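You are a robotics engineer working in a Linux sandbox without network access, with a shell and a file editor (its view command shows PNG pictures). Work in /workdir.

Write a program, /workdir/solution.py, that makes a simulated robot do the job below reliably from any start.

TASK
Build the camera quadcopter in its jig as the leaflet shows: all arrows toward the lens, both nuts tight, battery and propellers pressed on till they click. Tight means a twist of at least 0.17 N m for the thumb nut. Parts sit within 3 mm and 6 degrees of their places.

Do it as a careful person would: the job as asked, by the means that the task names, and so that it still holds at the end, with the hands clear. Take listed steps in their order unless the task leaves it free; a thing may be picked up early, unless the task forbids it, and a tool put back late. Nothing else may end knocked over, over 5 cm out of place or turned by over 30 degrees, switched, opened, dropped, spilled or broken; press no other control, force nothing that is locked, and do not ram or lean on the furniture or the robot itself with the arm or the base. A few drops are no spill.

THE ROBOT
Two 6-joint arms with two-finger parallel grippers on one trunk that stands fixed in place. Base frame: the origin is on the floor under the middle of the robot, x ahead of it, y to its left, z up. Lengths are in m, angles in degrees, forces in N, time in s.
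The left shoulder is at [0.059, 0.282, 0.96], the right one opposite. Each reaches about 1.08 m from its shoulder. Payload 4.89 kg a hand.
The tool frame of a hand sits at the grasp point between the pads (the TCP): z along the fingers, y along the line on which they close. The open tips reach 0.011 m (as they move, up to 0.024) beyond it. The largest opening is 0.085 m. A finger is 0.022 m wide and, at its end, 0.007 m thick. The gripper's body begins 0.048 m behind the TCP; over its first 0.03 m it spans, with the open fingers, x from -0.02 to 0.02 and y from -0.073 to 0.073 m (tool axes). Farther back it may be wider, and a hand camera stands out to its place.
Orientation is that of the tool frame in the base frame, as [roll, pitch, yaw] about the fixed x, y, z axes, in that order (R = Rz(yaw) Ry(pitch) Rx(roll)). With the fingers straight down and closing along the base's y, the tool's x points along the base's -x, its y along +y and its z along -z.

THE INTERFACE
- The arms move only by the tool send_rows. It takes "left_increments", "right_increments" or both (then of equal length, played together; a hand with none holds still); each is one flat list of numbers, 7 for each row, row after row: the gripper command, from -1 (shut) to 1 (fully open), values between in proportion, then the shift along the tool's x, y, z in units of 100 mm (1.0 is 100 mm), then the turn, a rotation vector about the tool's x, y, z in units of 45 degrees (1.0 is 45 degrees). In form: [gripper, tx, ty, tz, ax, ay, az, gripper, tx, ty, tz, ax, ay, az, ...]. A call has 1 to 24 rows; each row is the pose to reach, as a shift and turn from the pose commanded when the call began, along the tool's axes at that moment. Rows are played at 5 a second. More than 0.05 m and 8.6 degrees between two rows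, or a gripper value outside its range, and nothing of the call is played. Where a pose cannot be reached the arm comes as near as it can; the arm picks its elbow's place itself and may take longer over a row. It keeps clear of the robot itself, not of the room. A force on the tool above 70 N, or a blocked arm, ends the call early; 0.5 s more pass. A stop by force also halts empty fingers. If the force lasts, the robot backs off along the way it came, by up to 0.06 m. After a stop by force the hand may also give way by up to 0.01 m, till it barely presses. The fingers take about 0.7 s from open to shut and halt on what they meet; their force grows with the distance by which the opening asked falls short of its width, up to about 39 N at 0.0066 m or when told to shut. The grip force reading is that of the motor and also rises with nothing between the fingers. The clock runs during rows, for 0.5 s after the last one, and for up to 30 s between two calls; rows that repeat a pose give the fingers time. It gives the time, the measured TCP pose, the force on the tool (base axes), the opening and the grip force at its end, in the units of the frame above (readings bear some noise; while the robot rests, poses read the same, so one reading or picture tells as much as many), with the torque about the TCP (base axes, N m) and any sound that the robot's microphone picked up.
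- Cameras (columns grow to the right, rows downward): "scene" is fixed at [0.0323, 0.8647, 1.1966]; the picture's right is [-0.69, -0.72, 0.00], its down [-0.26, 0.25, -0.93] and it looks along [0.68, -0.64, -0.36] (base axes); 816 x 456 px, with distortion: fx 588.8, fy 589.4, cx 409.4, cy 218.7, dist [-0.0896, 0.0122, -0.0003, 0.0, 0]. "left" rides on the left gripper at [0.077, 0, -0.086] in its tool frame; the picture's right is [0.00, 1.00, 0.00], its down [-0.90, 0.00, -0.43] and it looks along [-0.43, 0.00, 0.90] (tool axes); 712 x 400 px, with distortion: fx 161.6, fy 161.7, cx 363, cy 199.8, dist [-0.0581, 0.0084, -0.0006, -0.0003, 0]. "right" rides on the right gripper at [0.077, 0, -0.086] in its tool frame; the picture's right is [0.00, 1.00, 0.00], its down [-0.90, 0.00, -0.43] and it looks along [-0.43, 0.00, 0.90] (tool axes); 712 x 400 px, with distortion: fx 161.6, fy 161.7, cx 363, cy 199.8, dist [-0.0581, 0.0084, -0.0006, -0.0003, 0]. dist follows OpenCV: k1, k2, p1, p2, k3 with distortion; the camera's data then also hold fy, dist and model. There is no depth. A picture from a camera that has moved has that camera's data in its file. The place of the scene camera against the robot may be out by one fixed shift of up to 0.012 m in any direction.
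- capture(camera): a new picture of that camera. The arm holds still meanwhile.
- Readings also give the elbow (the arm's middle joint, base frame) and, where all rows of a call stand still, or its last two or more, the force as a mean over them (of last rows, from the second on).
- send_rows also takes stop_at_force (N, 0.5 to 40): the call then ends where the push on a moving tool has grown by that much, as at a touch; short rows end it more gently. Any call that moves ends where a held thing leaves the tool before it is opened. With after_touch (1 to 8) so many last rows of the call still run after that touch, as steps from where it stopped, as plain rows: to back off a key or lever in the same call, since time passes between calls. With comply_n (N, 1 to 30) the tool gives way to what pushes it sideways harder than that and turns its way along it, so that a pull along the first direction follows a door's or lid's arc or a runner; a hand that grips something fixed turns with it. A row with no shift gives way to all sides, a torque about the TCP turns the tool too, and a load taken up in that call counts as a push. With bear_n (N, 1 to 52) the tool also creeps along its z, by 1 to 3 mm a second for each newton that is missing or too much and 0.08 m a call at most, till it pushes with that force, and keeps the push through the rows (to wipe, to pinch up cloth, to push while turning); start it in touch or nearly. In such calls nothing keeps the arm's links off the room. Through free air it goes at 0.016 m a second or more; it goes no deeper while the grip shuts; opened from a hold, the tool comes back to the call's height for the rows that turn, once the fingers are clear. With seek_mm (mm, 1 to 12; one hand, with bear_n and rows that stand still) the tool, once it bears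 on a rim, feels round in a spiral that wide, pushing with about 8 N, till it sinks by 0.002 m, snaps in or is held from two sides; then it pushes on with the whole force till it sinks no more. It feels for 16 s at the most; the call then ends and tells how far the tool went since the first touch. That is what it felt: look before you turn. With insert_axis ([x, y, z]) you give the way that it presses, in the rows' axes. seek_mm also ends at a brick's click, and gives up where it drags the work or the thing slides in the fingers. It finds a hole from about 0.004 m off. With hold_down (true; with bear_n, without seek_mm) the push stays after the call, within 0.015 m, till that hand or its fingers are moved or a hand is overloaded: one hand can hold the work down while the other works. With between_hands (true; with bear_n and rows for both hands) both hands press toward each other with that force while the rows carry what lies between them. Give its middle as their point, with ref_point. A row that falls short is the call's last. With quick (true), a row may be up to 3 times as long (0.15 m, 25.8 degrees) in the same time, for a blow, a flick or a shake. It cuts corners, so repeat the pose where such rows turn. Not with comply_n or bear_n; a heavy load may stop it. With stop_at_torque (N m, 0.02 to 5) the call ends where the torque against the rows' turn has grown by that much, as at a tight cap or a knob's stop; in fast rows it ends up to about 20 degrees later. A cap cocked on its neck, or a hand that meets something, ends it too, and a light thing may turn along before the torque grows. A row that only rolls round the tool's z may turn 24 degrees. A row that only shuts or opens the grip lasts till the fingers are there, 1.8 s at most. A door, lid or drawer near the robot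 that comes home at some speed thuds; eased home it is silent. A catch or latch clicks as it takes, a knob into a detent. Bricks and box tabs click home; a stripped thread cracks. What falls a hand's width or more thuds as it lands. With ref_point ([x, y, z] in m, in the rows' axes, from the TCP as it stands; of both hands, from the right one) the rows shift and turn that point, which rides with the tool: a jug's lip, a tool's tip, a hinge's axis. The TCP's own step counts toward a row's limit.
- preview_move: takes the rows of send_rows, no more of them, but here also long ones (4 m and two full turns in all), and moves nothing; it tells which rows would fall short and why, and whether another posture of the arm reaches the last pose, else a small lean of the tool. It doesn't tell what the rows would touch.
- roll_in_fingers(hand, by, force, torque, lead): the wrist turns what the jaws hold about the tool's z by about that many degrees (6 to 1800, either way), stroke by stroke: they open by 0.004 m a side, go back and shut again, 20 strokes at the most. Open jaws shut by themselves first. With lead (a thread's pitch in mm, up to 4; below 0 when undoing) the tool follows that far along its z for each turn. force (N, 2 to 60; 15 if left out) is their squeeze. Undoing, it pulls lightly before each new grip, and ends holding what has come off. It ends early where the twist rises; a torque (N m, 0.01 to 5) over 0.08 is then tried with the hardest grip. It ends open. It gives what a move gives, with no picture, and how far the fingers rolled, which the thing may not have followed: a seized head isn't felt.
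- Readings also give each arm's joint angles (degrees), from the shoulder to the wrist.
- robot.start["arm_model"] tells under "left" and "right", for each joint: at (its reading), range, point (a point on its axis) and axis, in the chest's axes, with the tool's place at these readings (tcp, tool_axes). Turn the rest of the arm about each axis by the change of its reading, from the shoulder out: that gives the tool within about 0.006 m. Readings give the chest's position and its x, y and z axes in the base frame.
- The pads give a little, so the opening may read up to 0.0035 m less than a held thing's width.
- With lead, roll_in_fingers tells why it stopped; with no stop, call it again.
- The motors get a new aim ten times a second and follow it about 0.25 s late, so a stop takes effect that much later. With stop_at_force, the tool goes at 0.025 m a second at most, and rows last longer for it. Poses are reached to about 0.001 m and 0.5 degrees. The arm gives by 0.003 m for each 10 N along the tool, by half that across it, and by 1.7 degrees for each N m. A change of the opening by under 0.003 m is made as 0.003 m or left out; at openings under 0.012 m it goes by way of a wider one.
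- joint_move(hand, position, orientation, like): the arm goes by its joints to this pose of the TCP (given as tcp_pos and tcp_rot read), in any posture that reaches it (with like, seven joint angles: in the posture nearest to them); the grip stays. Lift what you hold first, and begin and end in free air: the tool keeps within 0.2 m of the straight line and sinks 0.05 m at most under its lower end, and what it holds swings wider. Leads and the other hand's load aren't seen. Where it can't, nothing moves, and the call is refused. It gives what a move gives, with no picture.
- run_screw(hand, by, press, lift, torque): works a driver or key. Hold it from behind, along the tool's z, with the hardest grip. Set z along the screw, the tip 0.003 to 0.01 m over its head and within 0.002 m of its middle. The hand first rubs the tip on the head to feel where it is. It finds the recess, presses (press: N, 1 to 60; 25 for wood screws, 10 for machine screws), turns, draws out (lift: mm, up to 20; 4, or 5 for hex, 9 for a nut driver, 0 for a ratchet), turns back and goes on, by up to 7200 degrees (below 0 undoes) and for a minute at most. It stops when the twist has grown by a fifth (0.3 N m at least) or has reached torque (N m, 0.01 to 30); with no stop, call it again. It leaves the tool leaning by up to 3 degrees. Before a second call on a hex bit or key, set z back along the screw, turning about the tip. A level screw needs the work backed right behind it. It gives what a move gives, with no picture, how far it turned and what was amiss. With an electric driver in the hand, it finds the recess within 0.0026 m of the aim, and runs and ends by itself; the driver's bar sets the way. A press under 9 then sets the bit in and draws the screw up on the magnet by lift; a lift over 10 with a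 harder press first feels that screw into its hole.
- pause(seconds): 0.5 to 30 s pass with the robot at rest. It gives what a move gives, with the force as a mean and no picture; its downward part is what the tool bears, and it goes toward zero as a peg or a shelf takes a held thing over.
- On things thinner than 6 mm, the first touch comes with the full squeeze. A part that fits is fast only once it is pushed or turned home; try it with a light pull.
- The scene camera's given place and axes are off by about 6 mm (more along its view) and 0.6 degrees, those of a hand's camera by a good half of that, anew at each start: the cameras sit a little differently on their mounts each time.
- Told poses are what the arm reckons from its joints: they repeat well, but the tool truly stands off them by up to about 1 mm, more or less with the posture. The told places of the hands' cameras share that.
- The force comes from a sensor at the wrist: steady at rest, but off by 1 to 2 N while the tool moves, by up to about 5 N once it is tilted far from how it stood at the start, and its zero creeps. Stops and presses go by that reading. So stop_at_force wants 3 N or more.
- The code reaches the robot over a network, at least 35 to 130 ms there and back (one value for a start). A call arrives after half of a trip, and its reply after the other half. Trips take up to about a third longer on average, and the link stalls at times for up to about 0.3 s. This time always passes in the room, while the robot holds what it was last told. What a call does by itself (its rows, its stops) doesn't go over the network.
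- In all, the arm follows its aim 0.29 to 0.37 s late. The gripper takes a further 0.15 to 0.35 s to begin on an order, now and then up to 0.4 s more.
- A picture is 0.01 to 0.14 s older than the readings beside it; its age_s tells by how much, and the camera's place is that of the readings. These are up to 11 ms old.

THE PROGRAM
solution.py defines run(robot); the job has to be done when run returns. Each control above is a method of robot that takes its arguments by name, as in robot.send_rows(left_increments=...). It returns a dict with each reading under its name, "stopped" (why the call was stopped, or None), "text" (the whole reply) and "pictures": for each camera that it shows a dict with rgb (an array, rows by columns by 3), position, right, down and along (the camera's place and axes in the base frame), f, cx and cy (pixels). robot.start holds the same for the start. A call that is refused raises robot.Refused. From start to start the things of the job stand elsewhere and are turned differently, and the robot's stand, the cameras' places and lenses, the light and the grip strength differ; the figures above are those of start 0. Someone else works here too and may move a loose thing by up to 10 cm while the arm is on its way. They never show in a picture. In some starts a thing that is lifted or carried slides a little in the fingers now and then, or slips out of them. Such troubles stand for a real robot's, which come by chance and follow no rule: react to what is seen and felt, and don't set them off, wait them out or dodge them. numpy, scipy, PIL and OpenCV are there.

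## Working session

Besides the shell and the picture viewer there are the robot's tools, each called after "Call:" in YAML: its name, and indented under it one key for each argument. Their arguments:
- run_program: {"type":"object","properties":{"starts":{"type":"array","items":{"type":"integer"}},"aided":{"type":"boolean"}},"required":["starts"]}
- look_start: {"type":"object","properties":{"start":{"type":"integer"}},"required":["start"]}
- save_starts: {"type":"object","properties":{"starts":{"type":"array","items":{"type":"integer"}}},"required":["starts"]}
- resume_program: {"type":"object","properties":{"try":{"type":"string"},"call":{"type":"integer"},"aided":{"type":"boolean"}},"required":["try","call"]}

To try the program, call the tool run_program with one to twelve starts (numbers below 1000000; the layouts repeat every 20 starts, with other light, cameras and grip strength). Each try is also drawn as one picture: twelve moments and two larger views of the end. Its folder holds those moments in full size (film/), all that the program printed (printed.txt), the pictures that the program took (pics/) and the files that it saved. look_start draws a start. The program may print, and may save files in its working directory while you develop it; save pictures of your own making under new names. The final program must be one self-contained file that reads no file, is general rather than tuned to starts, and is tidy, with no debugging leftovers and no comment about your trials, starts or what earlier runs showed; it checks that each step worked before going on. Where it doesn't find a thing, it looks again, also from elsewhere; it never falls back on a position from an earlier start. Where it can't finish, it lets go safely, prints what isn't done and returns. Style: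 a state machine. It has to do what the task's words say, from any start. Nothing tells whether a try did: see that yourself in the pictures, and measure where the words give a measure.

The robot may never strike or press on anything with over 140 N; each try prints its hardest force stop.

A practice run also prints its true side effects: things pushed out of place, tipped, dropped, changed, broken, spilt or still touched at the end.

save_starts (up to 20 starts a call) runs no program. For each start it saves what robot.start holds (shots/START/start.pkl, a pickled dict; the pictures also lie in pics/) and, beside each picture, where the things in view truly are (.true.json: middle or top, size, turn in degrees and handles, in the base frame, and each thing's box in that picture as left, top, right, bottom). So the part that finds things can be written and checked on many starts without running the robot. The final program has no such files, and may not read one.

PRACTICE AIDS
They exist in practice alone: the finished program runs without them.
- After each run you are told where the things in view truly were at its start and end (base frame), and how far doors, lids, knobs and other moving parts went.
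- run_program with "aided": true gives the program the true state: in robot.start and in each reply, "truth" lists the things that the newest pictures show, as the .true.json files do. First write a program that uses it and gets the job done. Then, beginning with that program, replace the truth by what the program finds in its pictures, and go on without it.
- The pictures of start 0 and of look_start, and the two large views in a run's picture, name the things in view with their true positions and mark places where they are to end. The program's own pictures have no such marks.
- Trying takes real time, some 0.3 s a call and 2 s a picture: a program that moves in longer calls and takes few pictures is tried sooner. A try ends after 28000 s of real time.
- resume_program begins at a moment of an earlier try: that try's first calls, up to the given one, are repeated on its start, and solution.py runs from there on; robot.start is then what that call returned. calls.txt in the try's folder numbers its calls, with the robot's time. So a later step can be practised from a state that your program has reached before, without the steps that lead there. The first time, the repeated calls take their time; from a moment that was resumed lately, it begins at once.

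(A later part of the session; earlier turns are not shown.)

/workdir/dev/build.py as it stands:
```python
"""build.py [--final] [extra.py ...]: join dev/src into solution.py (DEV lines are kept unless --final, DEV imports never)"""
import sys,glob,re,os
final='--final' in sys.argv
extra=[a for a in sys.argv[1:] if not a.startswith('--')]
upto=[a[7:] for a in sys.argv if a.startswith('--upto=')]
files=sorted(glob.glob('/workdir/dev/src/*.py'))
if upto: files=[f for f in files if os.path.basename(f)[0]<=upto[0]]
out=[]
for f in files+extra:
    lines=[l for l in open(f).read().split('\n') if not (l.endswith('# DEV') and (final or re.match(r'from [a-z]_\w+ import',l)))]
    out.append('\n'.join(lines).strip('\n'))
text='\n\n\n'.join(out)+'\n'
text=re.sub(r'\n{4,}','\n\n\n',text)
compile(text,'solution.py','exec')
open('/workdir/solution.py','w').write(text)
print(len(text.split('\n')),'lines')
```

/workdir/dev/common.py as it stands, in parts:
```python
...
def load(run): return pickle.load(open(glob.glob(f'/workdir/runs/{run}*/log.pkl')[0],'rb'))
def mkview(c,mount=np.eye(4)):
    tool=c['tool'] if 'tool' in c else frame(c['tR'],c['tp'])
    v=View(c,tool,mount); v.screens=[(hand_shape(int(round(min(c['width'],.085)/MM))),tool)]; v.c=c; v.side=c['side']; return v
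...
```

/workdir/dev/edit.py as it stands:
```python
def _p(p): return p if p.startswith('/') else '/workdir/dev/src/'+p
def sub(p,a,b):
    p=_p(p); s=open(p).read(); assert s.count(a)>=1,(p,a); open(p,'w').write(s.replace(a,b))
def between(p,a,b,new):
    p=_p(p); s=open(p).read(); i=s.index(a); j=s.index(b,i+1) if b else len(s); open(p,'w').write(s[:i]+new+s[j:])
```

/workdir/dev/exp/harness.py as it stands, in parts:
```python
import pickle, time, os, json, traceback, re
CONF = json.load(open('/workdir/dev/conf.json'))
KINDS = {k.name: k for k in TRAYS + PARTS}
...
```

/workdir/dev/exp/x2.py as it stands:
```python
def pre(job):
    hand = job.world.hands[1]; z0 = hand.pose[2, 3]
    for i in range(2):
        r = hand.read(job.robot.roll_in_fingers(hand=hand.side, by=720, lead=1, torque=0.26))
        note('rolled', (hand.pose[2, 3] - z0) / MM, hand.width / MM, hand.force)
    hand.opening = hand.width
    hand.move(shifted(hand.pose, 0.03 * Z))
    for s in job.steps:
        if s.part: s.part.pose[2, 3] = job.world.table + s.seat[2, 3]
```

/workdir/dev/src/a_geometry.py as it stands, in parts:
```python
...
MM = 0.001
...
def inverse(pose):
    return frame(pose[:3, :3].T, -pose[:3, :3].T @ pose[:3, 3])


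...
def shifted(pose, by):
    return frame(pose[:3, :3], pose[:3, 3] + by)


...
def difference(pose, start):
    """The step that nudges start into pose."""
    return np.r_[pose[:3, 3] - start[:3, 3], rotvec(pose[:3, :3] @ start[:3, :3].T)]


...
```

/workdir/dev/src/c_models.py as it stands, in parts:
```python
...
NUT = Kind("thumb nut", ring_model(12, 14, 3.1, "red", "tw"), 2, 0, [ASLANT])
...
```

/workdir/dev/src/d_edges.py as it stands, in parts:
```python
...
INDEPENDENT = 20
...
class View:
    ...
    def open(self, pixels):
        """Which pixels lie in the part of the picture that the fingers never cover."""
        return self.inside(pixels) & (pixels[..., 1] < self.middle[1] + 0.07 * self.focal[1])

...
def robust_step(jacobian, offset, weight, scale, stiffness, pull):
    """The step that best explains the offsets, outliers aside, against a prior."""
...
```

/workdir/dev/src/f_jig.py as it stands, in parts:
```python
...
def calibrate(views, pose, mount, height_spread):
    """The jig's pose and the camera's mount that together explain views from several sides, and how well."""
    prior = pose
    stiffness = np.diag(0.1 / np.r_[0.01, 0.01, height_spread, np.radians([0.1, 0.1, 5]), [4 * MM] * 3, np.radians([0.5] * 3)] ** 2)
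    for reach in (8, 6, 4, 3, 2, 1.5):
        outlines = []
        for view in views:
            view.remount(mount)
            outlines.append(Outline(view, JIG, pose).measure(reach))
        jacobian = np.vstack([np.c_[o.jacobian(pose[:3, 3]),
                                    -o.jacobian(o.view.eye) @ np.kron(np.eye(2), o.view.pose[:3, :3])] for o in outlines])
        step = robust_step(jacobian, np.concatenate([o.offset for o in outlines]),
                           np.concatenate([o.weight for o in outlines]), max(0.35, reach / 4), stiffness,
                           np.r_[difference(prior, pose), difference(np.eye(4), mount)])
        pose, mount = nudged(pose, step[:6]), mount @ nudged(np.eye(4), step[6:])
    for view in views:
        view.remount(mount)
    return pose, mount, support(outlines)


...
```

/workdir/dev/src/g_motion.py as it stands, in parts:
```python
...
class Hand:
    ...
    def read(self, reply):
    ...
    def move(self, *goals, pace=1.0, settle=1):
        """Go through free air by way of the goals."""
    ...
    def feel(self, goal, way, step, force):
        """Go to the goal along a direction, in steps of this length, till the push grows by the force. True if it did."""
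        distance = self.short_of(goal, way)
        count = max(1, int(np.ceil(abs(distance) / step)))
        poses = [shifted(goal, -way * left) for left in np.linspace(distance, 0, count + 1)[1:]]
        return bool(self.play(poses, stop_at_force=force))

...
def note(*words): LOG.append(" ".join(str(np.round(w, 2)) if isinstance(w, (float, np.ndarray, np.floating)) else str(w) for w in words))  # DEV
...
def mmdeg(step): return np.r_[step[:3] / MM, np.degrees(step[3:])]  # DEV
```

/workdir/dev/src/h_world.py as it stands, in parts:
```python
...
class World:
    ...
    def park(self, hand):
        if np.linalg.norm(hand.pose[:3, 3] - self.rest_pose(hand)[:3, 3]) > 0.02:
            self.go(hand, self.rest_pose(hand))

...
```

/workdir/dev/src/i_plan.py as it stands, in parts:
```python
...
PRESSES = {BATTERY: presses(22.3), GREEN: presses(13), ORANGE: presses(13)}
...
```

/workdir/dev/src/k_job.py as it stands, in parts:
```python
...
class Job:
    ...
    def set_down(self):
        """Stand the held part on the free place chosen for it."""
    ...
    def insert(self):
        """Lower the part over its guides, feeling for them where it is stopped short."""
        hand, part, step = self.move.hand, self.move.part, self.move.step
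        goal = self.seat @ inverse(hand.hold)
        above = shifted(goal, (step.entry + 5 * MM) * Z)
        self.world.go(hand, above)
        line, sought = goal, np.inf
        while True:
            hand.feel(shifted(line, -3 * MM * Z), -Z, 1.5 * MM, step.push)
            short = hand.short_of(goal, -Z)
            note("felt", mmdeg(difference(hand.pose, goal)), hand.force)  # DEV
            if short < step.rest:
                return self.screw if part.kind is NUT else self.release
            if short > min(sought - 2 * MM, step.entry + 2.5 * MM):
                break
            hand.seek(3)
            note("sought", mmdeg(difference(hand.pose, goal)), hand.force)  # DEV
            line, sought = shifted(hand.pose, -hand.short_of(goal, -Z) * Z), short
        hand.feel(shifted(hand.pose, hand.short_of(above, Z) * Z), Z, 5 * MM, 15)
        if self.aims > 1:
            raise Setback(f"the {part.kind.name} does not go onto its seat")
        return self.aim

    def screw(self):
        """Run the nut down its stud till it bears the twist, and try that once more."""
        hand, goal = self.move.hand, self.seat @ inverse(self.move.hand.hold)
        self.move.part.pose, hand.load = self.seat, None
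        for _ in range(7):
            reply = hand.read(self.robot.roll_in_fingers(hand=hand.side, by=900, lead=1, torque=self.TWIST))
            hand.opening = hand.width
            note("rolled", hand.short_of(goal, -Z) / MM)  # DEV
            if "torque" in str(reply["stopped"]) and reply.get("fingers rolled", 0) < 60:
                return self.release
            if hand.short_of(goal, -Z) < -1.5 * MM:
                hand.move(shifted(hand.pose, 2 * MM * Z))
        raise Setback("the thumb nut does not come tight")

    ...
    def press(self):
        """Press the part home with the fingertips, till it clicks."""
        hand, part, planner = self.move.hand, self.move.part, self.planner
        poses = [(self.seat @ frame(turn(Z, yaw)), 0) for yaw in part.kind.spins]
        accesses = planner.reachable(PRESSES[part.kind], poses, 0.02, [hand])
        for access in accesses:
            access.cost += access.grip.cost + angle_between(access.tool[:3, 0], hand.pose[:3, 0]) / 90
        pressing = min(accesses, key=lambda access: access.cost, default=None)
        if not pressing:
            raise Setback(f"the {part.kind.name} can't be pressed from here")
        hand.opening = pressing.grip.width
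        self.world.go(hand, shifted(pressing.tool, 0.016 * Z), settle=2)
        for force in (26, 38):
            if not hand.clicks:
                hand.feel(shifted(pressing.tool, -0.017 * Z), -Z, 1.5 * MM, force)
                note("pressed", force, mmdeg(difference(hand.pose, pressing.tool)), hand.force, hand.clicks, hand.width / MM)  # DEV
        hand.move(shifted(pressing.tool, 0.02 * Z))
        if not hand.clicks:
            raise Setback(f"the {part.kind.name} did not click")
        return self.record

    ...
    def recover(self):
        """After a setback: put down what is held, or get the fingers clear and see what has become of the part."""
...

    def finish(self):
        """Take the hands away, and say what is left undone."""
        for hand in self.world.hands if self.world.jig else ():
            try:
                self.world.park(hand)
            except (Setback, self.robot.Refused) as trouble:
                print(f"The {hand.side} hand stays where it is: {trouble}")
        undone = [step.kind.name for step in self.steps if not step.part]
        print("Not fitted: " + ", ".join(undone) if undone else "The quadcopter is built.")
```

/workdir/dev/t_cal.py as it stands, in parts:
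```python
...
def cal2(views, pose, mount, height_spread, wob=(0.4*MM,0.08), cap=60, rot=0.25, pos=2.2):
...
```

```bash
cd /workdir && python - <<'EOF'
exec(open('dev/t_cal.py').read().split('R={}')[0])
for run in ('008_start63','009_start63','009_start68'):
    L=load(run); ck=sorted(glob.glob(f'runs/{run}/ck*.pkl'))
    if not ck: continue
    J0=pickle.load(open(ck[0],'rb'))['jig']
    for name,f in dict(old=calibrate,new=cal2,cap=lambda *a:cal2(*a,wob=(1e-5,1e-3),cap=30),tight=lambda *a:cal2(*a,wob=(.2*MM,.05),cap=100)).items():
        out=[]
        for side in('left','right'):
            V=[mkview(c) for c in L if c['side']==side][1:6]
            J,M,m=f(V,J0,np.eye(4),10*MM); out.append((J,M,m))
        print(run,name,difference(out[0][0],out[1][0])[[0,1,2,5]]*[1e3,1e3,1e3,57.3],*[(difference(o[1],np.eye(4))*np.r_[[1e3]*3,[57.3]*3]).round(2) for o in out],round(out[0][2],2),round(out[1][2],2))
EOF
```

```text
008_start63 old [-1.059 -0.34  -1.279 -0.847] [ 2.42 -2.72  6.81 -0.26  0.15  0.11] [-2.82 -2.68 -2.72  0.05  0.42 -0.14] 0.64 0.7
008_start63 new [-1.342 -0.335  1.044 -0.437] [ 2.24 -1.56  5.05 -0.24  0.18  0.12] [-2.   -2.38 -2.36  0.14  0.15  0.15] 0.65 0.71
008_start63 cap [-1.204 -0.338 -0.577 -0.521] [ 2.43 -2.27  6.48 -0.2   0.14  0.11] [-2.05 -2.52 -2.38  0.12  0.17  0.09] 0.64 0.7
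008_start63 tight [-1.228 -0.336 -0.316 -0.457] [ 2.25 -2.23  6.07 -0.25  0.18  0.12] [-2.12 -2.41 -2.54  0.12  0.17  0.15] 0.65 0.71
009_start63 old [-1.107 -0.294 -0.711 -0.459] [ 1.44 -2.58  6.52 -0.28  0.46 -0.17] [-2.74 -2.56 -2.49  0.11  0.43 -0.21] 0.65 0.71
009_start63 new [-1.383 -0.299  1.55  -0.39 ] [ 2.1  -1.46  4.69 -0.27  0.22  0.1 ] [-1.98 -2.36 -2.24  0.17  0.16  0.12] 0.65 0.71
009_start63 cap [-1.261 -0.31   0.008 -0.389] [ 2.01 -2.12  6.13 -0.23  0.25  0.08] [-1.88 -2.53 -2.21  0.15  0.15  0.07] 0.65 0.71
009_start63 tight [-1.279 -0.3    0.315 -0.405] [ 2.06 -2.09  5.66 -0.28  0.23  0.09] [-2.1  -2.38 -2.36  0.16  0.19  0.11] 0.65 0.71
009_start68 old [ 0.137 -0.311  0.344 -1.222] [ 2.42  0.56  0.28 -0.1  -0.56  0.64] [-1.48  3.28 -4.33  0.08  0.24 -0.6 ] 0.65 0.67
009_start68 new [ 0.059 -0.33   1.912  0.192] [ 1.35  0.71  0.29 -0.07 -0.12  0.  ] [-0.51  2.2  -3.06  0.02 -0.13 -0.09] 0.66 0.68
009_start68 cap [ 0.102 -0.266  0.744  0.063] [ 1.29  0.5   0.54 -0.09 -0.12  0.07] [-0.74  2.69 -3.86  0.02 -0.07 -0.13] 0.64 0.67
009_start68 tight [ 0.121 -0.315  1.055  0.101] [ 1.49  0.69  0.28 -0.08 -0.16  0.05] [-0.54  2.66 -3.8   0.02 -0.12 -0.11] 0.66 0.68
```

```bash
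cd /workdir && cat > /tmp/e.py <<'EOF'
import sys; sys.path.insert(0,'/workdir/dev')
from edit import *
sub('f_jig.py','np.radians([0.1, 0.1, 5]), [4 * MM] * 3, np.radians([0.5] * 3)] ** 2)','np.radians([0.1, 0.1, 5]), np.array([2.2, 2.2, 3.5]) * MM, np.radians([0.22] * 3)] ** 2)')
sub('f_jig.py','''        step = robust_step(jacobian, np.concatenate([o.offset for o in outlines]),
                           np.concatenate([o.weight for o in outlines]), max(0.35, reach / 4), stiffness,
''','''        weight = np.concatenate([o.weight * INDEPENDENT / max(INDEPENDENT, o.weight.sum()) for o in outlines])
        step = robust_step(jacobian, np.concatenate([o.offset for o in outlines]), weight, max(0.35, reach / 4), stiffness,
''')
between('k_job.py','    def finish(self):','        undone =','''    def finish(self):
        """Put down what is still held, take the hands away, and say what is left undone."""
        world = self.world
        for hand in world.hands if world.jig else ():
            try:
                if hand.load:
                    self.recover()()
                world.park(hand)
            except (Setback, self.robot.Refused) as trouble:
                print(f"The {hand.side} hand stays where it is: {trouble}")
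''')
sub('k_job.py','''                if hand.load:
                    self.recover()()
''','''                if hand.load and self.recover() == self.set_down:
                    self.set_down()
''')
EOF
python /tmp/e.py && python dev/build.py dev/exp/harness.py dev/exp/x2.py && cat dev/conf.json
```

```text
2015 lines
{"stop":99,"resume":"/workdir/runs/009_start68/ck359.pkl"}
```

Call:
resume_program:
  try: "009_start68"
  call: 353

```text
start 68: the program ran to its end; ended at 1086 s after 130 calls; force stops 0; side effects: none; picture: runs/012_start68/film.png
truly, at the start (base frame, m): motor arm middle [0.648, 0.296, 0.762], turned -76.0 degrees; motor arm middle [0.545, 0.284, 0.762], turned 4.0 degrees; motor arm middle [0.583, 0.426, 0.762], turned 88.0 degrees; motor arm middle [0.507, 0.128, 0.762], turned 112.0 degrees; clamp plate middle [0.479, -0.088, 0.752], turned -176.0 degrees; speed controller middle [0.811, 0.09, 0.744], turned 64.0 degrees; flight controller middle [0.814, -0.282, 0.744], turned 107.0 degrees; flight camera middle [0.865, -0.066, 0.751], turned 166.0 degrees; spacer sleeve middle [0.474, 0.043, 0.753], turned 117.0 degrees; spacer sleeve middle [0.648, -0.22, 0.753], turned 57.0 degrees; top deck middle [0.714, -0.149, 0.758], turned -92.0 degrees; green propeller middle [0.82, 0.464, 0.754], turned -20.0 degrees; orange propeller middle [0.822, 0.23, 0.746], turned 172.0 degrees; green propeller middle [0.817, 0.303, 0.753], turned 173.0 degrees; orange propeller middle [0.81, 0.562, 0.746], turned 45.0 degrees; thumb nut middle [0.647, -0.286, 0.747], turned -100.0 degrees
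truly, at the end (base frame, m): motor arm middle [0.729, 0.051, 0.78], turned -44.0 degrees; motor arm middle [0.631, 0.05, 0.78], turned -135.0 degrees; motor arm middle [0.631, 0.149, 0.78], turned 134.0 degrees; motor arm middle [0.729, 0.148, 0.78], turned 45.0 degrees; clamp plate middle [0.668, 0.099, 0.78], turned -90.0 degrees; speed controller middle [0.68, 0.1, 0.776], turned -90.0 degrees; flight controller middle [0.679, 0.099, 0.785], turned -90.0 degrees; flight camera middle [0.609, 0.099, 0.783], turned -91.0 degrees; top deck middle [0.671, 0.099, 0.803], turned -90.0 degrees; green propeller middle [0.758, 0.023, 0.794], turned -42.0 degrees; orange propeller middle [0.758, 0.177, 0.794], turned -137.0 degrees; green propeller middle [0.603, 0.178, 0.794], turned 136.0 degrees; orange propeller middle [0.602, 0.022, 0.794], turned 43.0 degrees; thumb nut middle [0.636, 0.1, 0.807], turned 111.0 degrees; thumb nut middle [0.724, 0.1, 0.808], turned 46.0 degrees; yellow battery middle [0.68, 0.099, 0.812], turned 90.0 degrees
The quadcopter is built.
real 326 cpu 7 seated 18
```

```bash
cd /workdir && cut -c1-170 runs/012_start68/log.txt | grep -v "^== \(inspect\|record\|release\)" | head -120
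```

```text
   > 360 roll_in_fingers {'hand': 'right', 'by': 720, 'lead': 1, 'torque': 0.26} fingers rolled: 326.0 | strokes: 4 | stopped: the twist at the wrist rose to the torque a
rolled -0.8 36.0 [-0.4  1.2  0.8]
   > 361 roll_in_fingers {'hand': 'right', 'by': 720, 'lead': 1, 'torque': 0.26} fingers rolled: 1.0 | strokes: 2 | stopped: the twist at the wrist rose to the torque ask
rolled -0.3 36.0 [-1.1  0.9  0.7]
== choose t=892 call=362 cpu=0
CHECKPOINT 362 seated 13
choose battery fit right 2.41 0 [ 0.75 -0.31  0.75] [0.68 0.1  0.83]
remeasure battery 2 [0.6] [-0.73 -0.63  0.   -0.    0.    0.41] 0.0
== choose t=897 call=366 cpu=2
choose battery fit right 0.41 0 [ 0.75 -0.31  0.75] [0.68 0.1  0.83]
== take t=897 call=366 cpu=2
down [ 0.07  0.14 -0.35  0.31  0.07  0.33] [-0.2  1.1  1.2]
shut 29.9 29.6 [-0.5  1.   1.5] 40.0
hold [-0.06  0.18 -0.03  0.   -0.   -0.05] sight [ 0.13  0.21 -1.2  -0.    0.77 -0.05] 0.61
== aim t=904 call=371 cpu=2
slide [ 0.27 -0.   -0.34 -0.02  0.34 -0.03] px 0.12 [0.67 0.56 0.48 0.52 0.51 0.5  0.56 0.55 0.55]
seat [ 0.06 -0.46  0.05  0.    0.    1.76] 0.58
== insert t=910 call=375 cpu=2
   > 377 send_rows {'stop_at_force': 11} stopped in row 11 (right hand): F
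felt [-0.01  0.36  3.37 -0.2  -0.11  0.13] [0.2 1.  0.9]
== verify t=918 call=379 cpu=2
seat [ 0.21 -0.35  0.03  0.    0.    1.79] 0.57
verify [ 0.41 -0.08  3.59 -0.49  0.1   0.26] 0.59
== press t=921 call=383 cpu=3
   > 385 send_rows {'stop_at_force': 26} heard: snap | stopped in row 19 (right hand): F
pressed 26 [ 0.53 -0.03 -0.7   0.   -0.1  -0.44] [-0.7  1.1  1.8] 1 8.1
== choose t=928 call=386 cpu=3
CHECKPOINT 386 seated 14
choose orange propeller fit left 2.39 0 [0.81 0.56 0.75] [0.6  0.02 0.81]
remeasure orange propeller 2 [0.72] [-0.75 -0.99  0.   -0.   -0.   -0.09] 0.0
== choose t=935 call=391 cpu=3
choose orange propeller fit left 0.39 0 [0.81 0.56 0.75] [0.6  0.02 0.81]
== take t=935 call=391 cpu=3
down [ 0.58 -0.13  0.11  0.07 -0.07 -0.05] [0.  0.7 1. ]
shut 13.3 14.0 [-0.2  0.6  0.7] 39.1
hold [-0.08 -0.12 -0.03  0.   -0.   -0.18] sight [ 0.01 -0.04 -1.37  0.01  0.36 -0.29] 0.67
== aim t=942 call=396 cpu=3
slide [ 0.05  0.02 -0.1   0.   -0.62  0.03] px 0.21 [0.93 0.77 0.76 0.77 0.76 0.75 0.77 0.76 0.74]
seat [ 1.43  0.09  0.03  0.   -0.    0.19] 0.57
== insert t=948 call=400 cpu=3
   > 402 send_rows {'stop_at_force': 4} stopped in row 8 (left hand): F
felt [ 0.64 -0.54 12.7   0.14 -0.15 -0.1 ] [-0.1  0.4  0.2]
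   > 403 send_rows {'bear_n': 8, 'seek_mm': 3} the left tool went since the first touch: [-0.0024, -0.0006, 0.0] | stopped in row 3 (left hand): it sank and bears again, 
sought [-1.66 -1.14  0.8   0.34 -0.93  0.49] [0.2 0.1 1.3]
   > 404 send_rows {'stop_at_force': 4} stopped in row 3 (left hand): F
felt [-1.76 -1.14  0.8   0.34 -0.93  0.49] [0.1 0.2 1.3]
== verify t=963 call=406 cpu=4
seat [ 0.26 -0.63 -0.04  0.   -0.    0.51] 0.58
verify [-0.63 -0.04  1.16  1.15  0.99  0.53] 0.75
== press t=966 call=410 cpu=4
   > 412 send_rows {'stop_at_force': 26} stopped in row 20 (left hand): F
pressed 26 [ 0.69 -0.36  0.73  0.07 -0.21 -0.  ] [0.2 0.8 2.7] 0 0.0
   > 413 send_rows {'stop_at_force': 38} heard: snap | stopped in row 12 (left hand): F
pressed 38 [-0.11  0.44  0.43  0.14 -0.    0.1 ] [-0.4  0.8  1.7] 1 2.0
== choose t=976 call=414 cpu=4
CHECKPOINT 414 seated 15
choose green propeller fit left 2.63 0 [0.82 0.46 0.75] [0.76 0.02 0.82]
remeasure green propeller 2 [0.84] [ 0.62 -0.24 -0.04  0.32 -0.27 -0.13] 0.81
== choose t=982 call=418 cpu=4
choose green propeller fit left 0.64 0 [0.82 0.46 0.75] [0.76 0.02 0.82]
== take t=982 call=418 cpu=4
down [ 0.37 -0.28 -0.13 -0.21 -0.04 -0.12] [0.2 0.3 1. ]
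shut 13.6 14.0 [0.  0.5 1.2] 39.7
hold [-0.13 -0.06 -0.02  0.    0.01 -0.07] sight [-0.53 -0.07  0.03 -0.    0.45 -0.03] 0.73
== aim t=989 call=423 cpu=4
slide [-0.22 -0.03  0.31  0.01 -0.21 -0.02] px 0.06 [0.89 0.73 0.71 0.73 0.71 0.69 0.73 0.71 0.68]
seat [ 0.32  1.02 -0.09  0.    0.    0.7 ] 0.6
== insert t=995 call=427 cpu=5
   > 429 send_rows {'stop_at_force': 4} stopped in row 15 (left hand): F
felt [-0.3  -0.35  1.65  0.3  -0.26 -0.04] [0.3 0.1 2.5]
== verify t=1003 call=431 cpu=5
seat [ 0.53  0.87 -0.    0.    0.    0.52] 0.53
verify [-0.11  0.23  0.48  1.11 -1.63 -0.27] 0.66
== press t=1006 call=435 cpu=5
   > 437 send_rows {'stop_at_force': 26} heard: snap | stopped in row 21 (left hand): F
pressed 26 [ 0.06 -0.38 -0.01  0.    0.14  0.16] [-0.7  0.5  3.3] 1 7.2
== choose t=1014 call=438 cpu=5
CHECKPOINT 438 seated 16
choose orange propeller fit left 2.36 0 [0.82 0.23 0.75] [0.76 0.18 0.81]
remeasure orange propeller 2 [0.75] [-1.84  1.47  0.   -0.    0.    0.12] 0.0
remeasure green propeller 2 [0.8] [ 1.78  0.73 -0.26 -0.05 -0.3  -0.16] 11.73
== choose t=1018 call=442 cpu=5
choose orange propeller fit left 0.36 0 [0.82 0.23 0.75] [0.76 0.18 0.81]
== take t=1018 call=442 cpu=5
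down [ 0.12  0.65 -0.39  0.09 -0.11 -0.36] [0.1 1.2 0.8]
shut 13.3 14.0 [0.2 0.7 1.1] 39.7
hold [-0.07 -0.2  -0.02  0.    0.   -0.56] sight [-0.2  -0.1  -1.19 -0.01 -0.35 -0.71] 0.67
== aim t=1024 call=447 cpu=5
slide [-0.03  0.    0.27 -0.01 -0.02 -0.11] px 0.18 [0.92 0.76 0.73 0.7  0.74 0.72 0.76 0.75 0.72]
seat [-1.08 -0.22  0.01 -0.    0.   -0.48] 0.61
== insert t=1030 call=451 cpu=5
   > 453 send_rows {'stop_at_force': 4} stopped in row 16 (left hand): F
felt [ 0.76  0.05  0.91  0.07 -0.07  0.2 ] [0.1 0.4 2.4]
== verify t=1038 call=455 cpu=5
seat [-0.89  0.37  0.03 -0.    0.   -0.14] 0.61
verify [ 0.05  0.1   0.55  0.32 -0.55  0.29] 0.71
== press t=1041 call=459 cpu=6
   > 461 send_rows {'stop_at_force': 26} heard: snap | stopped in row 23 (left hand): F
pressed 26 [ 1.49  0.17 -1.64 -0.   -0.42 -0.19] [0.2 0.2 0.6] 1 15.9
== choose t=1049 call=462 cpu=6
CHECKPOINT 462 seated 17
choose green propeller fit left 2.94 0 [0.82 0.3  0.75] [0.6  0.18 0.81]
remeasure green propeller 3 [0.8] [-0.73 -0.89  0.84 -0.31  0.41  0.29] 12.06
== choose t=1054 call=468 cpu=6
choose green propeller fit left 0.75 0 [0.82 0.3  0.75] [0.6  0.18 0.81]
== take t=1054 call=468 cpu=6
down [ 0.45  0.02 -0.24  0.26  0.    0.05] [0.8 0.5 1.1]
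shut 13.6 14.0 [0.6 0.4 1.4] 39.7
hold [-0.2  -0.14 -0.01  0.05  0.    0.53] sight [-0.39 -0.15  0.23  0.05 -0.12  0.53] 0.74
== aim t=1061 call=473 cpu=6
slide [-0.01 -0.07 -0.03  0.   -0.47  0.12] px 0.17 [0.85 0.7  0.68 0.71 0.69 0.67 0.69 0.68 0.66]
seat [ 0.2  -1.02  0.03  0.   -0.   -0.43] 0.6
== insert t=1066 call=477 cpu=6
   > 479 send_rows {'stop_at_force': 4} stopped in row 14 (left hand): F
felt [-0.26 -0.41  1.85 -0.   -0.07 -0.23] [-0.3  0.3  1.1]
== verify t=1074 call=481 cpu=6
seat [ 0.56 -0.83 -0.07  0.   -0.    0.31] 0.56
verify [-0.2  -0.37  1.02 -0.39  0.18 -1.19] 0.63
== press t=1077 call=485 cpu=7
   > 487 send_rows {'stop_at_force': 26} heard: snap | stopped in row 20 (left hand): F
```

View /workdir/runs/012_start68/film.png

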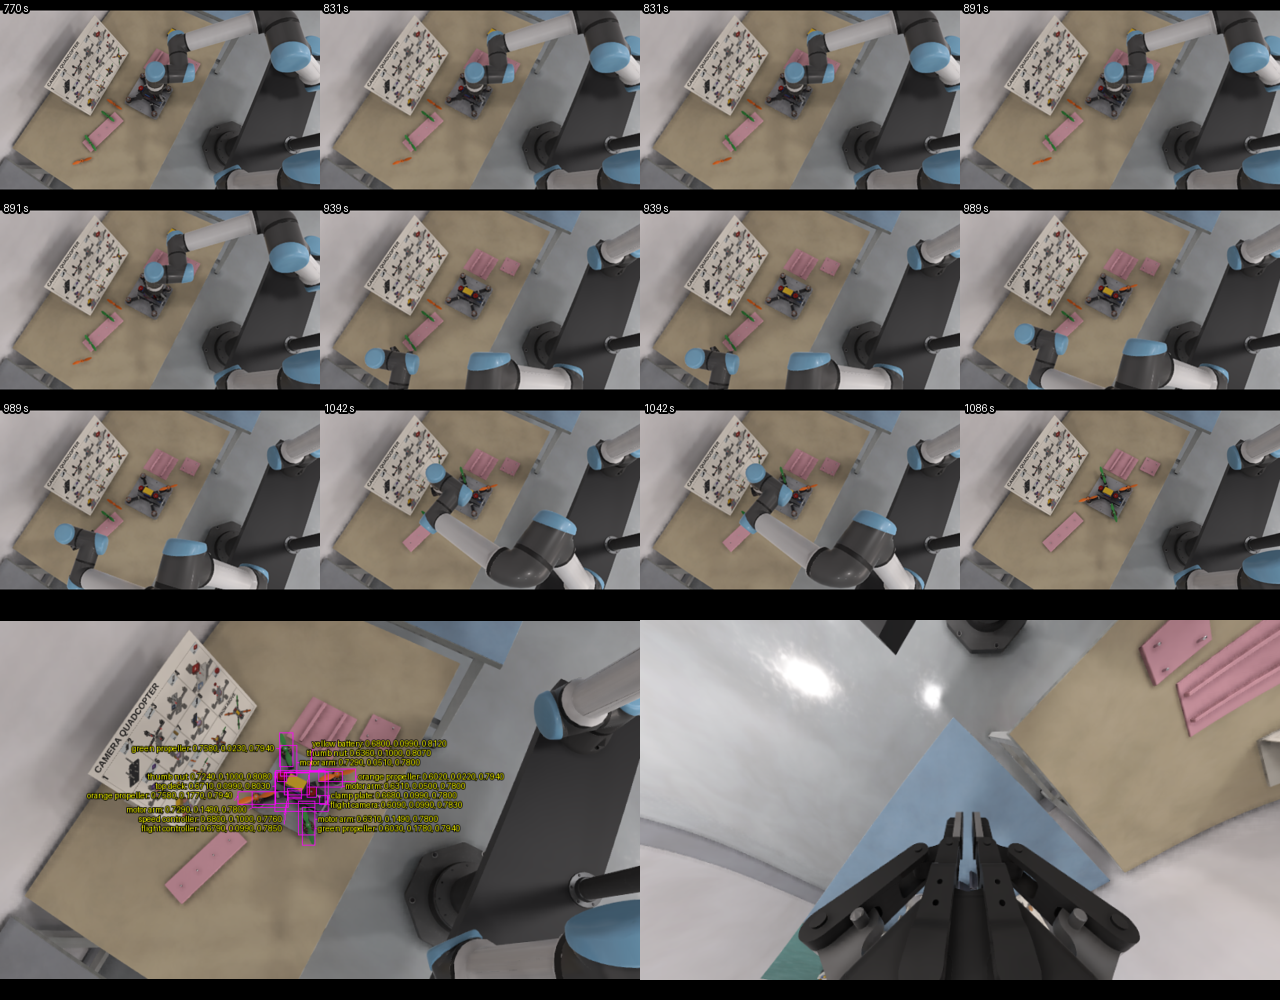

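```bash
cd /workdir && ls runs/012_start68 | head -30; cat > /tmp/e.py <<'EOF'
import sys; sys.path.insert(0,'/workdir/dev')
from edit import *
sub('k_job.py','''            if short < step.rest:
                return self.screw if part.kind is NUT else self.release
''','''            if short < step.rest:
                return self.screw if part.kind is NUT else self.push if part.kind in PRESSES else self.release
''')
sub('k_job.py','''    def screw(self):''','''    def push(self):
        """Push the held part down its seat, for it to click home."""
        hand = self.move.hand
        if not hand.clicks:
            hand.feel(shifted(hand.pose, -0.013 * Z), -Z, 1.5 * MM, 24)
            note("pushed", mmdeg(difference(hand.pose, self.seat @ inverse(hand.hold))), hand.clicks)  # DEV
        return self.release

    def screw(self):''')
sub('k_job.py','''        if not hand.clicks:
            hand.feel(shifted(hand.pose, -0.013''','''        self.move.part.pose, hand.load = self.seat, None
        if not hand.clicks:
            hand.feel(shifted(hand.pose, -0.013''')
EOF
python /tmp/e.py && python dev/build.py dev/exp/harness.py && cat > dev/sum.py <<'EOF'
"""sum.py RUN...: the unusual lines of each log"""
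import sys,glob,re,numpy as np
def nums(l): return [float(x) for x in re.findall(r'-?\d+\.?\d*(?:e-?\d+)?',l)]
for pat in [a for a in sys.argv[1:] if a[0]!='-']:
  for d in sorted(glob.glob(f'/workdir/runs/{pat}*')):
    try: L=open(d+'/log.txt').read().split('\n')
    except Exception: print(d,'no log'); continue
    out=[]; part=''; call=0; t=0
    for i,l in enumerate(L):
        w=l.split(' ')[0]
        if w=='==': t,call=nums(l)[0],int(nums(l)[1]); st=l.split()[1]
        if w=='choose': part=' '.join(l.split()[1:3])[:9]
        tag=f'{call}:{part}:'
        if w=='==' and st=='take' and 'relay' in L[i-1]: out.append(tag+'relay')
        if w=='SETBACK' or 'Traceback' in l or 'Error' in l: out.append(tag+'!!'+l[8:] if w=='SETBACK' else l)
        if w=='==' and st in('search','press'): out.append(tag+st.upper())
        if w=='found':
            n=len(re.findall(r'\(',l)); q=min(nums(l) or [0])
            if n!=18 or q<.45: out.append(f'found {n} minq {q}')
        if w=='sought': out.append(tag+'seek%+.0f>%+.0f(%.1f)'%(nums([x for x in L[:i] if x.startswith('felt')][-1])[2],nums(l)[2],np.hypot(*nums(l)[:2])))
        if w=='remeasure':
            q=max(nums(l.split('[')[1])); o=nums(l.split('[')[2])
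            if q<.5 or np.linalg.norm(o[:3])>5: out.append(tag+f'remeas {l.split()[1]} q{q} d{np.linalg.norm(o[:3]):.0f}')
        if w=='slide' and nums(l.split('px')[1])[0]>.7: out.append(tag+'slide'+l[5:].split('px')[0]+'px%.1f'%nums(l.split('px')[1])[0])
        if w=='verify':
            o=nums(l)
            if np.hypot(*o[:2])>1.8 or abs(o[2])>2 or np.abs(o[3:6]).max()>4 or o[6]<.4: out.append(tag+'verify'+str(np.round(o,1).tolist()))
        if w=='hold' and nums(l)[-1]<.35: out.append(tag+'holdq%.2f'%nums(l)[-1])
        if 'thud' in l or 'crack' in l: out.append(tag+'THUD')
    print(d.split('/')[-1],f't={t:.0f} calls={call}',' | '.join(out))
EOF
python dev/sum.py 012
```

```text
calls.txt
ck362.pkl
ck386.pkl
ck414.pkl
ck438.pkl
ck462.pkl
ck488.pkl
film
film.png
log.pkl
log.txt
pics
printed.txt
shown.pkl
solution.py
2013 lines
012_start68 t=1084 calls=488 379:battery f:verify[0.4, -0.1, 3.6, -0.5, 0.1, 0.3, 0.6] | 383:battery f:PRESS | 400:orange pr:seek+13>+1(2.0) | 410:orange pr:PRESS | 435:green pro:PRESS | 459:orange pr:PRESS | 485:green pro:PRESS
```

Call:
run_program:
  starts: [60,61,62,64]

```text
start 60: the program ran to its end; ended at 1674 s after 662 calls; force stops 0; side effects: none; picture: runs/013_start60/film.png
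truly, at the start (base frame, m): motor arm middle [0.564, 0.206, 0.762], turned -89.0 degrees; motor arm middle [0.672, 0.632, 0.762], turned -78.0 degrees; motor arm middle [0.699, 0.506, 0.762], turned 14.0 degrees; motor arm middle [1.008, 0.491, 0.762], turned -77.0 degrees; clamp plate middle [0.726, -0.008, 0.757], turned -165.0 degrees; speed controller middle [0.817, -0.247, 0.744], turned -168.0 degrees; flight controller middle [0.724, -0.244, 0.744], turned -64.0 degrees; flight camera middle [0.638, 0.113, 0.751], turned 145.0 degrees; spacer sleeve middle [0.7, -0.238, 0.762], turned -23.0 degrees; spacer sleeve middle [0.94, -0.287, 0.753], turned -16.0 degrees; top deck middle [0.843, -0.102, 0.758], turned -78.0 degrees; green propeller middle [0.697, 0.338, 0.746], turned 8.0 degrees; orange propeller middle [0.625, 0.228, 0.746], turned -104.0 degrees; green propeller middle [0.799, 0.241, 0.752], turned -143.0 degrees; orange propeller middle [0.639, 0.378, 0.746], turned 2.0 degrees; thumb nut middle [0.614, 0.017, 0.747], turned -61.0 degrees
truly, at the end (base frame, m): motor arm middle [0.729, 0.102, 0.78], turned -138.0 degrees; motor arm middle [0.827, 0.199, 0.78], turned 47.0 degrees; motor arm middle [0.829, 0.102, 0.78], turned -43.0 degrees; motor arm middle [0.729, 0.197, 0.78], turned 137.0 degrees; clamp plate middle [0.768, 0.149, 0.781], turned -90.0 degrees; speed controller middle [0.779, 0.15, 0.777], turned -90.0 degrees; flight controller middle [0.78, 0.15, 0.786], turned -90.0 degrees; flight camera middle [0.709, 0.149, 0.784], turned -90.0 degrees; spacer sleeve middle [0.824, 0.15, 0.785], turned 36.0 degrees; spacer sleeve middle [0.736, 0.149, 0.786], turned -11.0 degrees; top deck middle [0.771, 0.149, 0.804], turned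 -90.0 degrees; green propeller middle [0.697, 0.338, 0.746], turned 8.0 degrees; orange propeller middle [0.625, 0.228, 0.746], turned -104.0 degrees; orange propeller middle [0.641, 0.378, 0.746], turned 7.0 degrees; thumb nut middle [0.823, 0.149, 0.808], turned -113.0 degrees; thumb nut middle [0.735, 0.15, 0.808], turned -133.0 degrees
Setback in set_down: the clamp plate slipped out of the fingers
Setback in take: the top deck slipped out of the fingers
Setback in aim: the thumb nut slipped out of the fingers
Setback in screw: the thumb nut does not come tight
Setback in take: the fingers did not close on the thumb nut as they should
Setback in take: the thumb nut slipped out of the fingers
Not fitted: thumb nut, battery, orange propeller, green propeller, orange propeller, green propeller
real 1766 cpu 50 seated 12

start 61: the program ran to its end; ended at 1117 s after 480 calls; force stops 3, the hardest at 97 N; side effects: cq base was pushed out of place; cq deck is still touched; cq pack is still touched; picture: runs/013_start61/film.png
truly, at the start (base frame, m): motor arm middle [0.562, 0.028, 0.762], turned -100.0 degrees; motor arm middle [0.67, 0.208, 0.762], turned -54.0 degrees; motor arm middle [0.637, 0.346, 0.762], turned 47.0 degrees; motor arm middle [0.577, 0.472, 0.762], turned -130.0 degrees; clamp plate middle [0.857, -0.008, 0.756], turned -167.0 degrees; speed controller middle [0.739, -0.457, 0.744], turned -56.0 degrees; flight controller middle [0.69, -0.354, 0.744], turned 11.0 degrees; flight camera middle [0.618, -0.393, 0.751], turned 33.0 degrees; spacer sleeve middle [0.872, -0.329, 0.753], turned 40.0 degrees; spacer sleeve middle [0.969, -0.195, 0.753], turned -80.0 degrees; top deck middle [0.776, -0.212, 0.758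], turned -90.0 degrees; green propeller middle [0.734, 0.332, 0.746], turned -103.0 degrees; orange propeller middle [0.859, 0.169, 0.746], turned -166.0 degrees; green propeller middle [0.91, 0.377, 0.746], turned -177.0 degrees; orange propeller middle [0.874, 0.443, 0.746], turned 142.0 degrees; thumb nut middle [0.553, -0.123, 0.747], turned 106.0 degrees
truly, at the end (base frame, m): motor arm middle [0.604, 0.122, 0.766], turned -74.0 degrees; motor arm middle [0.57, 0.256, 0.766], turned 103.0 degrees; motor arm middle [0.653, 0.205, 0.766], turned 14.0 degrees; motor arm middle [0.519, 0.174, 0.766], turned -168.0 degrees; clamp plate middle [0.58, 0.179, 0.766], turned -32.0 degrees; speed controller middle [0.586, 0.189, 0.762], turned -32.0 degrees; flight controller middle [0.586, 0.189, 0.771], turned -32.0 degrees; flight camera middle [0.549, 0.129, 0.769], turned -32.0 degrees; top deck middle [0.581, 0.182, 0.789], turned -32.0 degrees; green propeller middle [0.734, 0.332, 0.746], turned -103.0 degrees; orange propeller middle [0.859, 0.169, 0.746], turned -166.0 degrees; green propeller middle [0.91, 0.377, 0.746], turned -177.0 degrees; orange propeller middle [0.874, 0.443, 0.746], turned 142.0 degrees; thumb nut middle [0.609, 0.226, 0.793], turned 75.0 degrees; thumb nut middle [0.563, 0.151, 0.793], turned -6.0 degrees; yellow battery middle [0.586, 0.189, 0.797], turned -30.0 degrees
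Setback in aim: the battery slipped out of the fingers
Setback in release: the right hand did not get where it was sent (None)
Setback in press: the left hand did not get where it was sent (None)
Setback in insert: the battery does not go onto its seat
Setback in set_down: the left hand did not get where it was sent (None)
Setback in set_down: the left hand did not get where it was sent (stopped in row 2 (left hand): the force on the tool passed its limit at 80 N (the readings are from after the stop); the commanded pose is now the measured one)
Setback in set_down: the left hand did not get where it was sent (None)
Setback in set_down: the left hand did not get where it was sent (stopped in row 2 (left hand): the force on the tool passed its limit at 94 N (the readings are from after the stop); the commanded pose is now the measured one)
Setback in set_down: the left hand did not get where it was sent (None)
Setback in set_down: the left hand did not get where it was sent (stopped in row 2 (left hand): the force on the tool passed its limit at 97 N (the readings are from after the stop); the commanded pose is now the measured one)
The left hand stays where it is: the left hand did not get where it was sent (None)
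Not fitted: battery, orange propeller, green propeller, orange propeller, green propeller
real 1245 cpu 33 seated 13

start 62: the program ran to its end; ended at 998 s after 429 calls; force stops 4, the hardest at 101 N; side effects: cq base was pushed out of place; cq nut0 is still touched; cq deck is still touched; picture: runs/013_start62/film.png
truly, at the start (base frame, m): motor arm middle [0.569, 0.168, 0.762], turned 26.0 degrees; motor arm middle [0.608, 0.393, 0.762], turned -177.0 degrees; motor arm middle [0.5, 0.241, 0.762], turned -1.0 degrees; motor arm middle [0.471, 0.366, 0.762], turned -68.0 degrees; clamp plate middle [0.647, -0.445, 0.752], turned 135.0 degrees; speed controller middle [0.796, -0.32, 0.744], turned 67.0 degrees; flight controller middle [0.864, -0.381, 0.744], turned 71.0 degrees; flight camera middle [0.51, -0.082, 0.751], turned 7.0 degrees; spacer sleeve middle [0.781, -0.406, 0.753], turned -137.0 degrees; spacer sleeve middle [0.495, -0.226, 0.753], turned 71.0 degrees; top deck middle [0.668, -0.324, 0.758], turned -87.0 degrees; green propeller middle [0.62, 0.054, 0.752], turned 40.0 degrees; orange propeller middle [0.761, 0.254, 0.754], turned 37.0 degrees; green propeller middle [0.769, -0.005, 0.746], turned -111.0 degrees; orange propeller middle [0.692, -0.168, 0.746], turned 6.0 degrees; thumb nut middle [0.44, 0.016, 0.747], turned -97.0 degrees
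truly, at the end (base frame, m): motor arm middle [0.672, 0.101, 0.783], turned 10.0 degrees; motor arm middle [0.536, 0.075, 0.77], turned -168.0 degrees; motor arm middle [0.617, 0.022, 0.783], turned -78.0 degrees; motor arm middle [0.591, 0.157, 0.771], turned 101.0 degrees; clamp plate middle [0.594, 0.096, 0.776], turned -125.0 degrees; speed controller middle [0.604, 0.09, 0.773], turned -125.0 degrees; flight controller middle [0.603, 0.09, 0.782], turned -125.0 degrees; flight camera middle [0.621, -0.129, 0.757], turned -89.0 degrees; spacer sleeve middle [0.639, 0.065, 0.787], turned 40.0 degrees; top deck middle [0.594, 0.096, 0.799], turned -125.0 degrees; green propeller middle [0.627, 0.058, 0.747], turned 34.0 degrees; orange propeller middle [0.767, 0.267, 0.754], turned 38.0 degrees; green propeller middle [0.769, -0.005, 0.746], turned -111.0 degrees; orange propeller middle [0.692, -0.168, 0.746], turned 6.0 degrees; thumb nut middle [0.565, 0.116, 0.8], turned -78.0 degrees; thumb nut middle [0.637, 0.066, 0.809], turned 62.0 degrees
Setback in screw: the thumb nut does not come tight
Setback in take: the thumb nut did not come up freely
Setback in take: the thumb nut did not come up freely
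Setback in set_down: the right hand did not get where it was sent (None)
Setback in set_down: the right hand did not get where it was sent (stopped in row 2 (right hand): the force on the tool passed its limit at 101 N (the readings are from after the stop); the commanded pose is now the measured one)
Setback in set_down: the right hand did not get where it was sent (None)
Setback in set_down: the right hand did not get where it was sent (stopped in row 2 (right hand): the force on the tool passed its limit at 80 N (the readings are from after the stop); the commanded pose is now the measured one)
Setback in set_down: the right hand did not get where it was sent (None)
Setback in set_down: the right hand did not get where it was sent (stopped in row 3 (right hand): the force on the tool passed its limit at 95 N (the readings are from after the stop); the commanded pose is now the measured one)
Setback in set_down: the right hand did not get where it was sent (None)
The right hand stays where it is: the right hand did not get where it was sent (stopped in row 3 (right hand): the force on the tool passed its limit at 93 N (the readings are from after the stop); the commanded pose is now the measured one)
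Not fitted: thumb nut, battery, orange propeller, green propeller, orange propeller, green propeller
real 1102 cpu 34 seated 12

start 64: the program ran to its end; ended at 1588 s after 708 calls; force stops 0; side effects: none; picture: runs/013_start64/film.png
truly, at the start (base frame, m): motor arm middle [0.63, 0.109, 0.762], turned 89.0 degrees; motor arm middle [0.698, 0.296, 0.762], turned -117.0 degrees; motor arm middle [0.623, 0.403, 0.762], turned 1.0 degrees; motor arm middle [0.643, 0.513, 0.762], turned 133.0 degrees; clamp plate middle [0.757, -0.026, 0.763], turned -49.0 degrees; speed controller middle [0.939, -0.288, 0.744], turned -100.0 degrees; flight controller middle [0.864, -0.239, 0.744], turned 95.0 degrees; flight camera middle [0.916, 0.076, 0.751], turned -4.0 degrees; spacer sleeve middle [0.71, -0.251, 0.753], turned -7.0 degrees; spacer sleeve middle [0.607, -0.281, 0.753], turned -85.0 degrees; top deck middle [0.822, -0.145, 0.758], turned -86.0 degrees; green propeller middle [0.851, 0.508, 0.746], turned 18.0 degrees; orange propeller middle [0.652, 0.198, 0.747], turned 10.0 degrees; green propeller middle [0.912, 0.385, 0.746], turned 73.0 degrees; orange propeller middle [0.865, 0.222, 0.746], turned 12.0 degrees; thumb nut middle [0.671, -0.268, 0.747], turned -113.0 degrees
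truly, at the end (base frame, m): motor arm middle [0.83, 0.052, 0.78], turned -44.0 degrees; motor arm middle [0.732, 0.151, 0.78], turned 133.0 degrees; motor arm middle [0.731, 0.051, 0.78], turned -135.0 degrees; motor arm middle [0.829, 0.149, 0.78], turned 45.0 degrees; clamp plate middle [0.768, 0.101, 0.78], turned -90.0 degrees; speed controller middle [0.78, 0.101, 0.776], turned -90.0 degrees; flight controller middle [0.781, 0.101, 0.785], turned -90.0 degrees; flight camera middle [0.71, 0.101, 0.783], turned -90.0 degrees; top deck middle [0.771, 0.101, 0.803], turned -90.0 degrees; green propeller middle [0.851, 0.508, 0.746], turned 18.0 degrees; orange propeller middle [0.652, 0.198, 0.747], turned 10.0 degrees; green propeller middle [0.912, 0.385, 0.746], turned 73.0 degrees; orange propeller middle [0.865, 0.222, 0.746], turned 12.0 degrees; thumb nut middle [0.825, 0.1, 0.807], turned 120.0 degrees; thumb nut middle [0.737, 0.1, 0.808], turned 31.0 degrees; yellow battery middle [0.781, 0.101, 0.811], turned 90.0 degrees
Setback in take: the fingers did not close on the clamp plate as they should
Setback in release: the left hand did not get where it was sent (stopped in row 2 (left hand): the held thing left the tool; the commanded pose is now the measured one)
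Setback in release: the left hand did not get where it was sent (None)
Setback in release: the left hand did not get where it was sent (None)
Setback in release: the left hand did not get where it was sent (None)
Setback in press: the left hand did not get where it was sent (None)
Setback in release: the left hand did not get where it was sent (None)
Setback in release: the left hand did not get where it was sent (None)
Setback in press: the left hand did not get where it was sent (None)
Setback in press: the left hand did not get where it was sent (None)
Setback in release: the left hand did not get where it was sent (None)
Setback in press: the left hand did not get where it was sent (None)
Not fitted: battery, orange propeller, green propeller, orange propeller, green propeller
real 1928 cpu 48 seated 13
```

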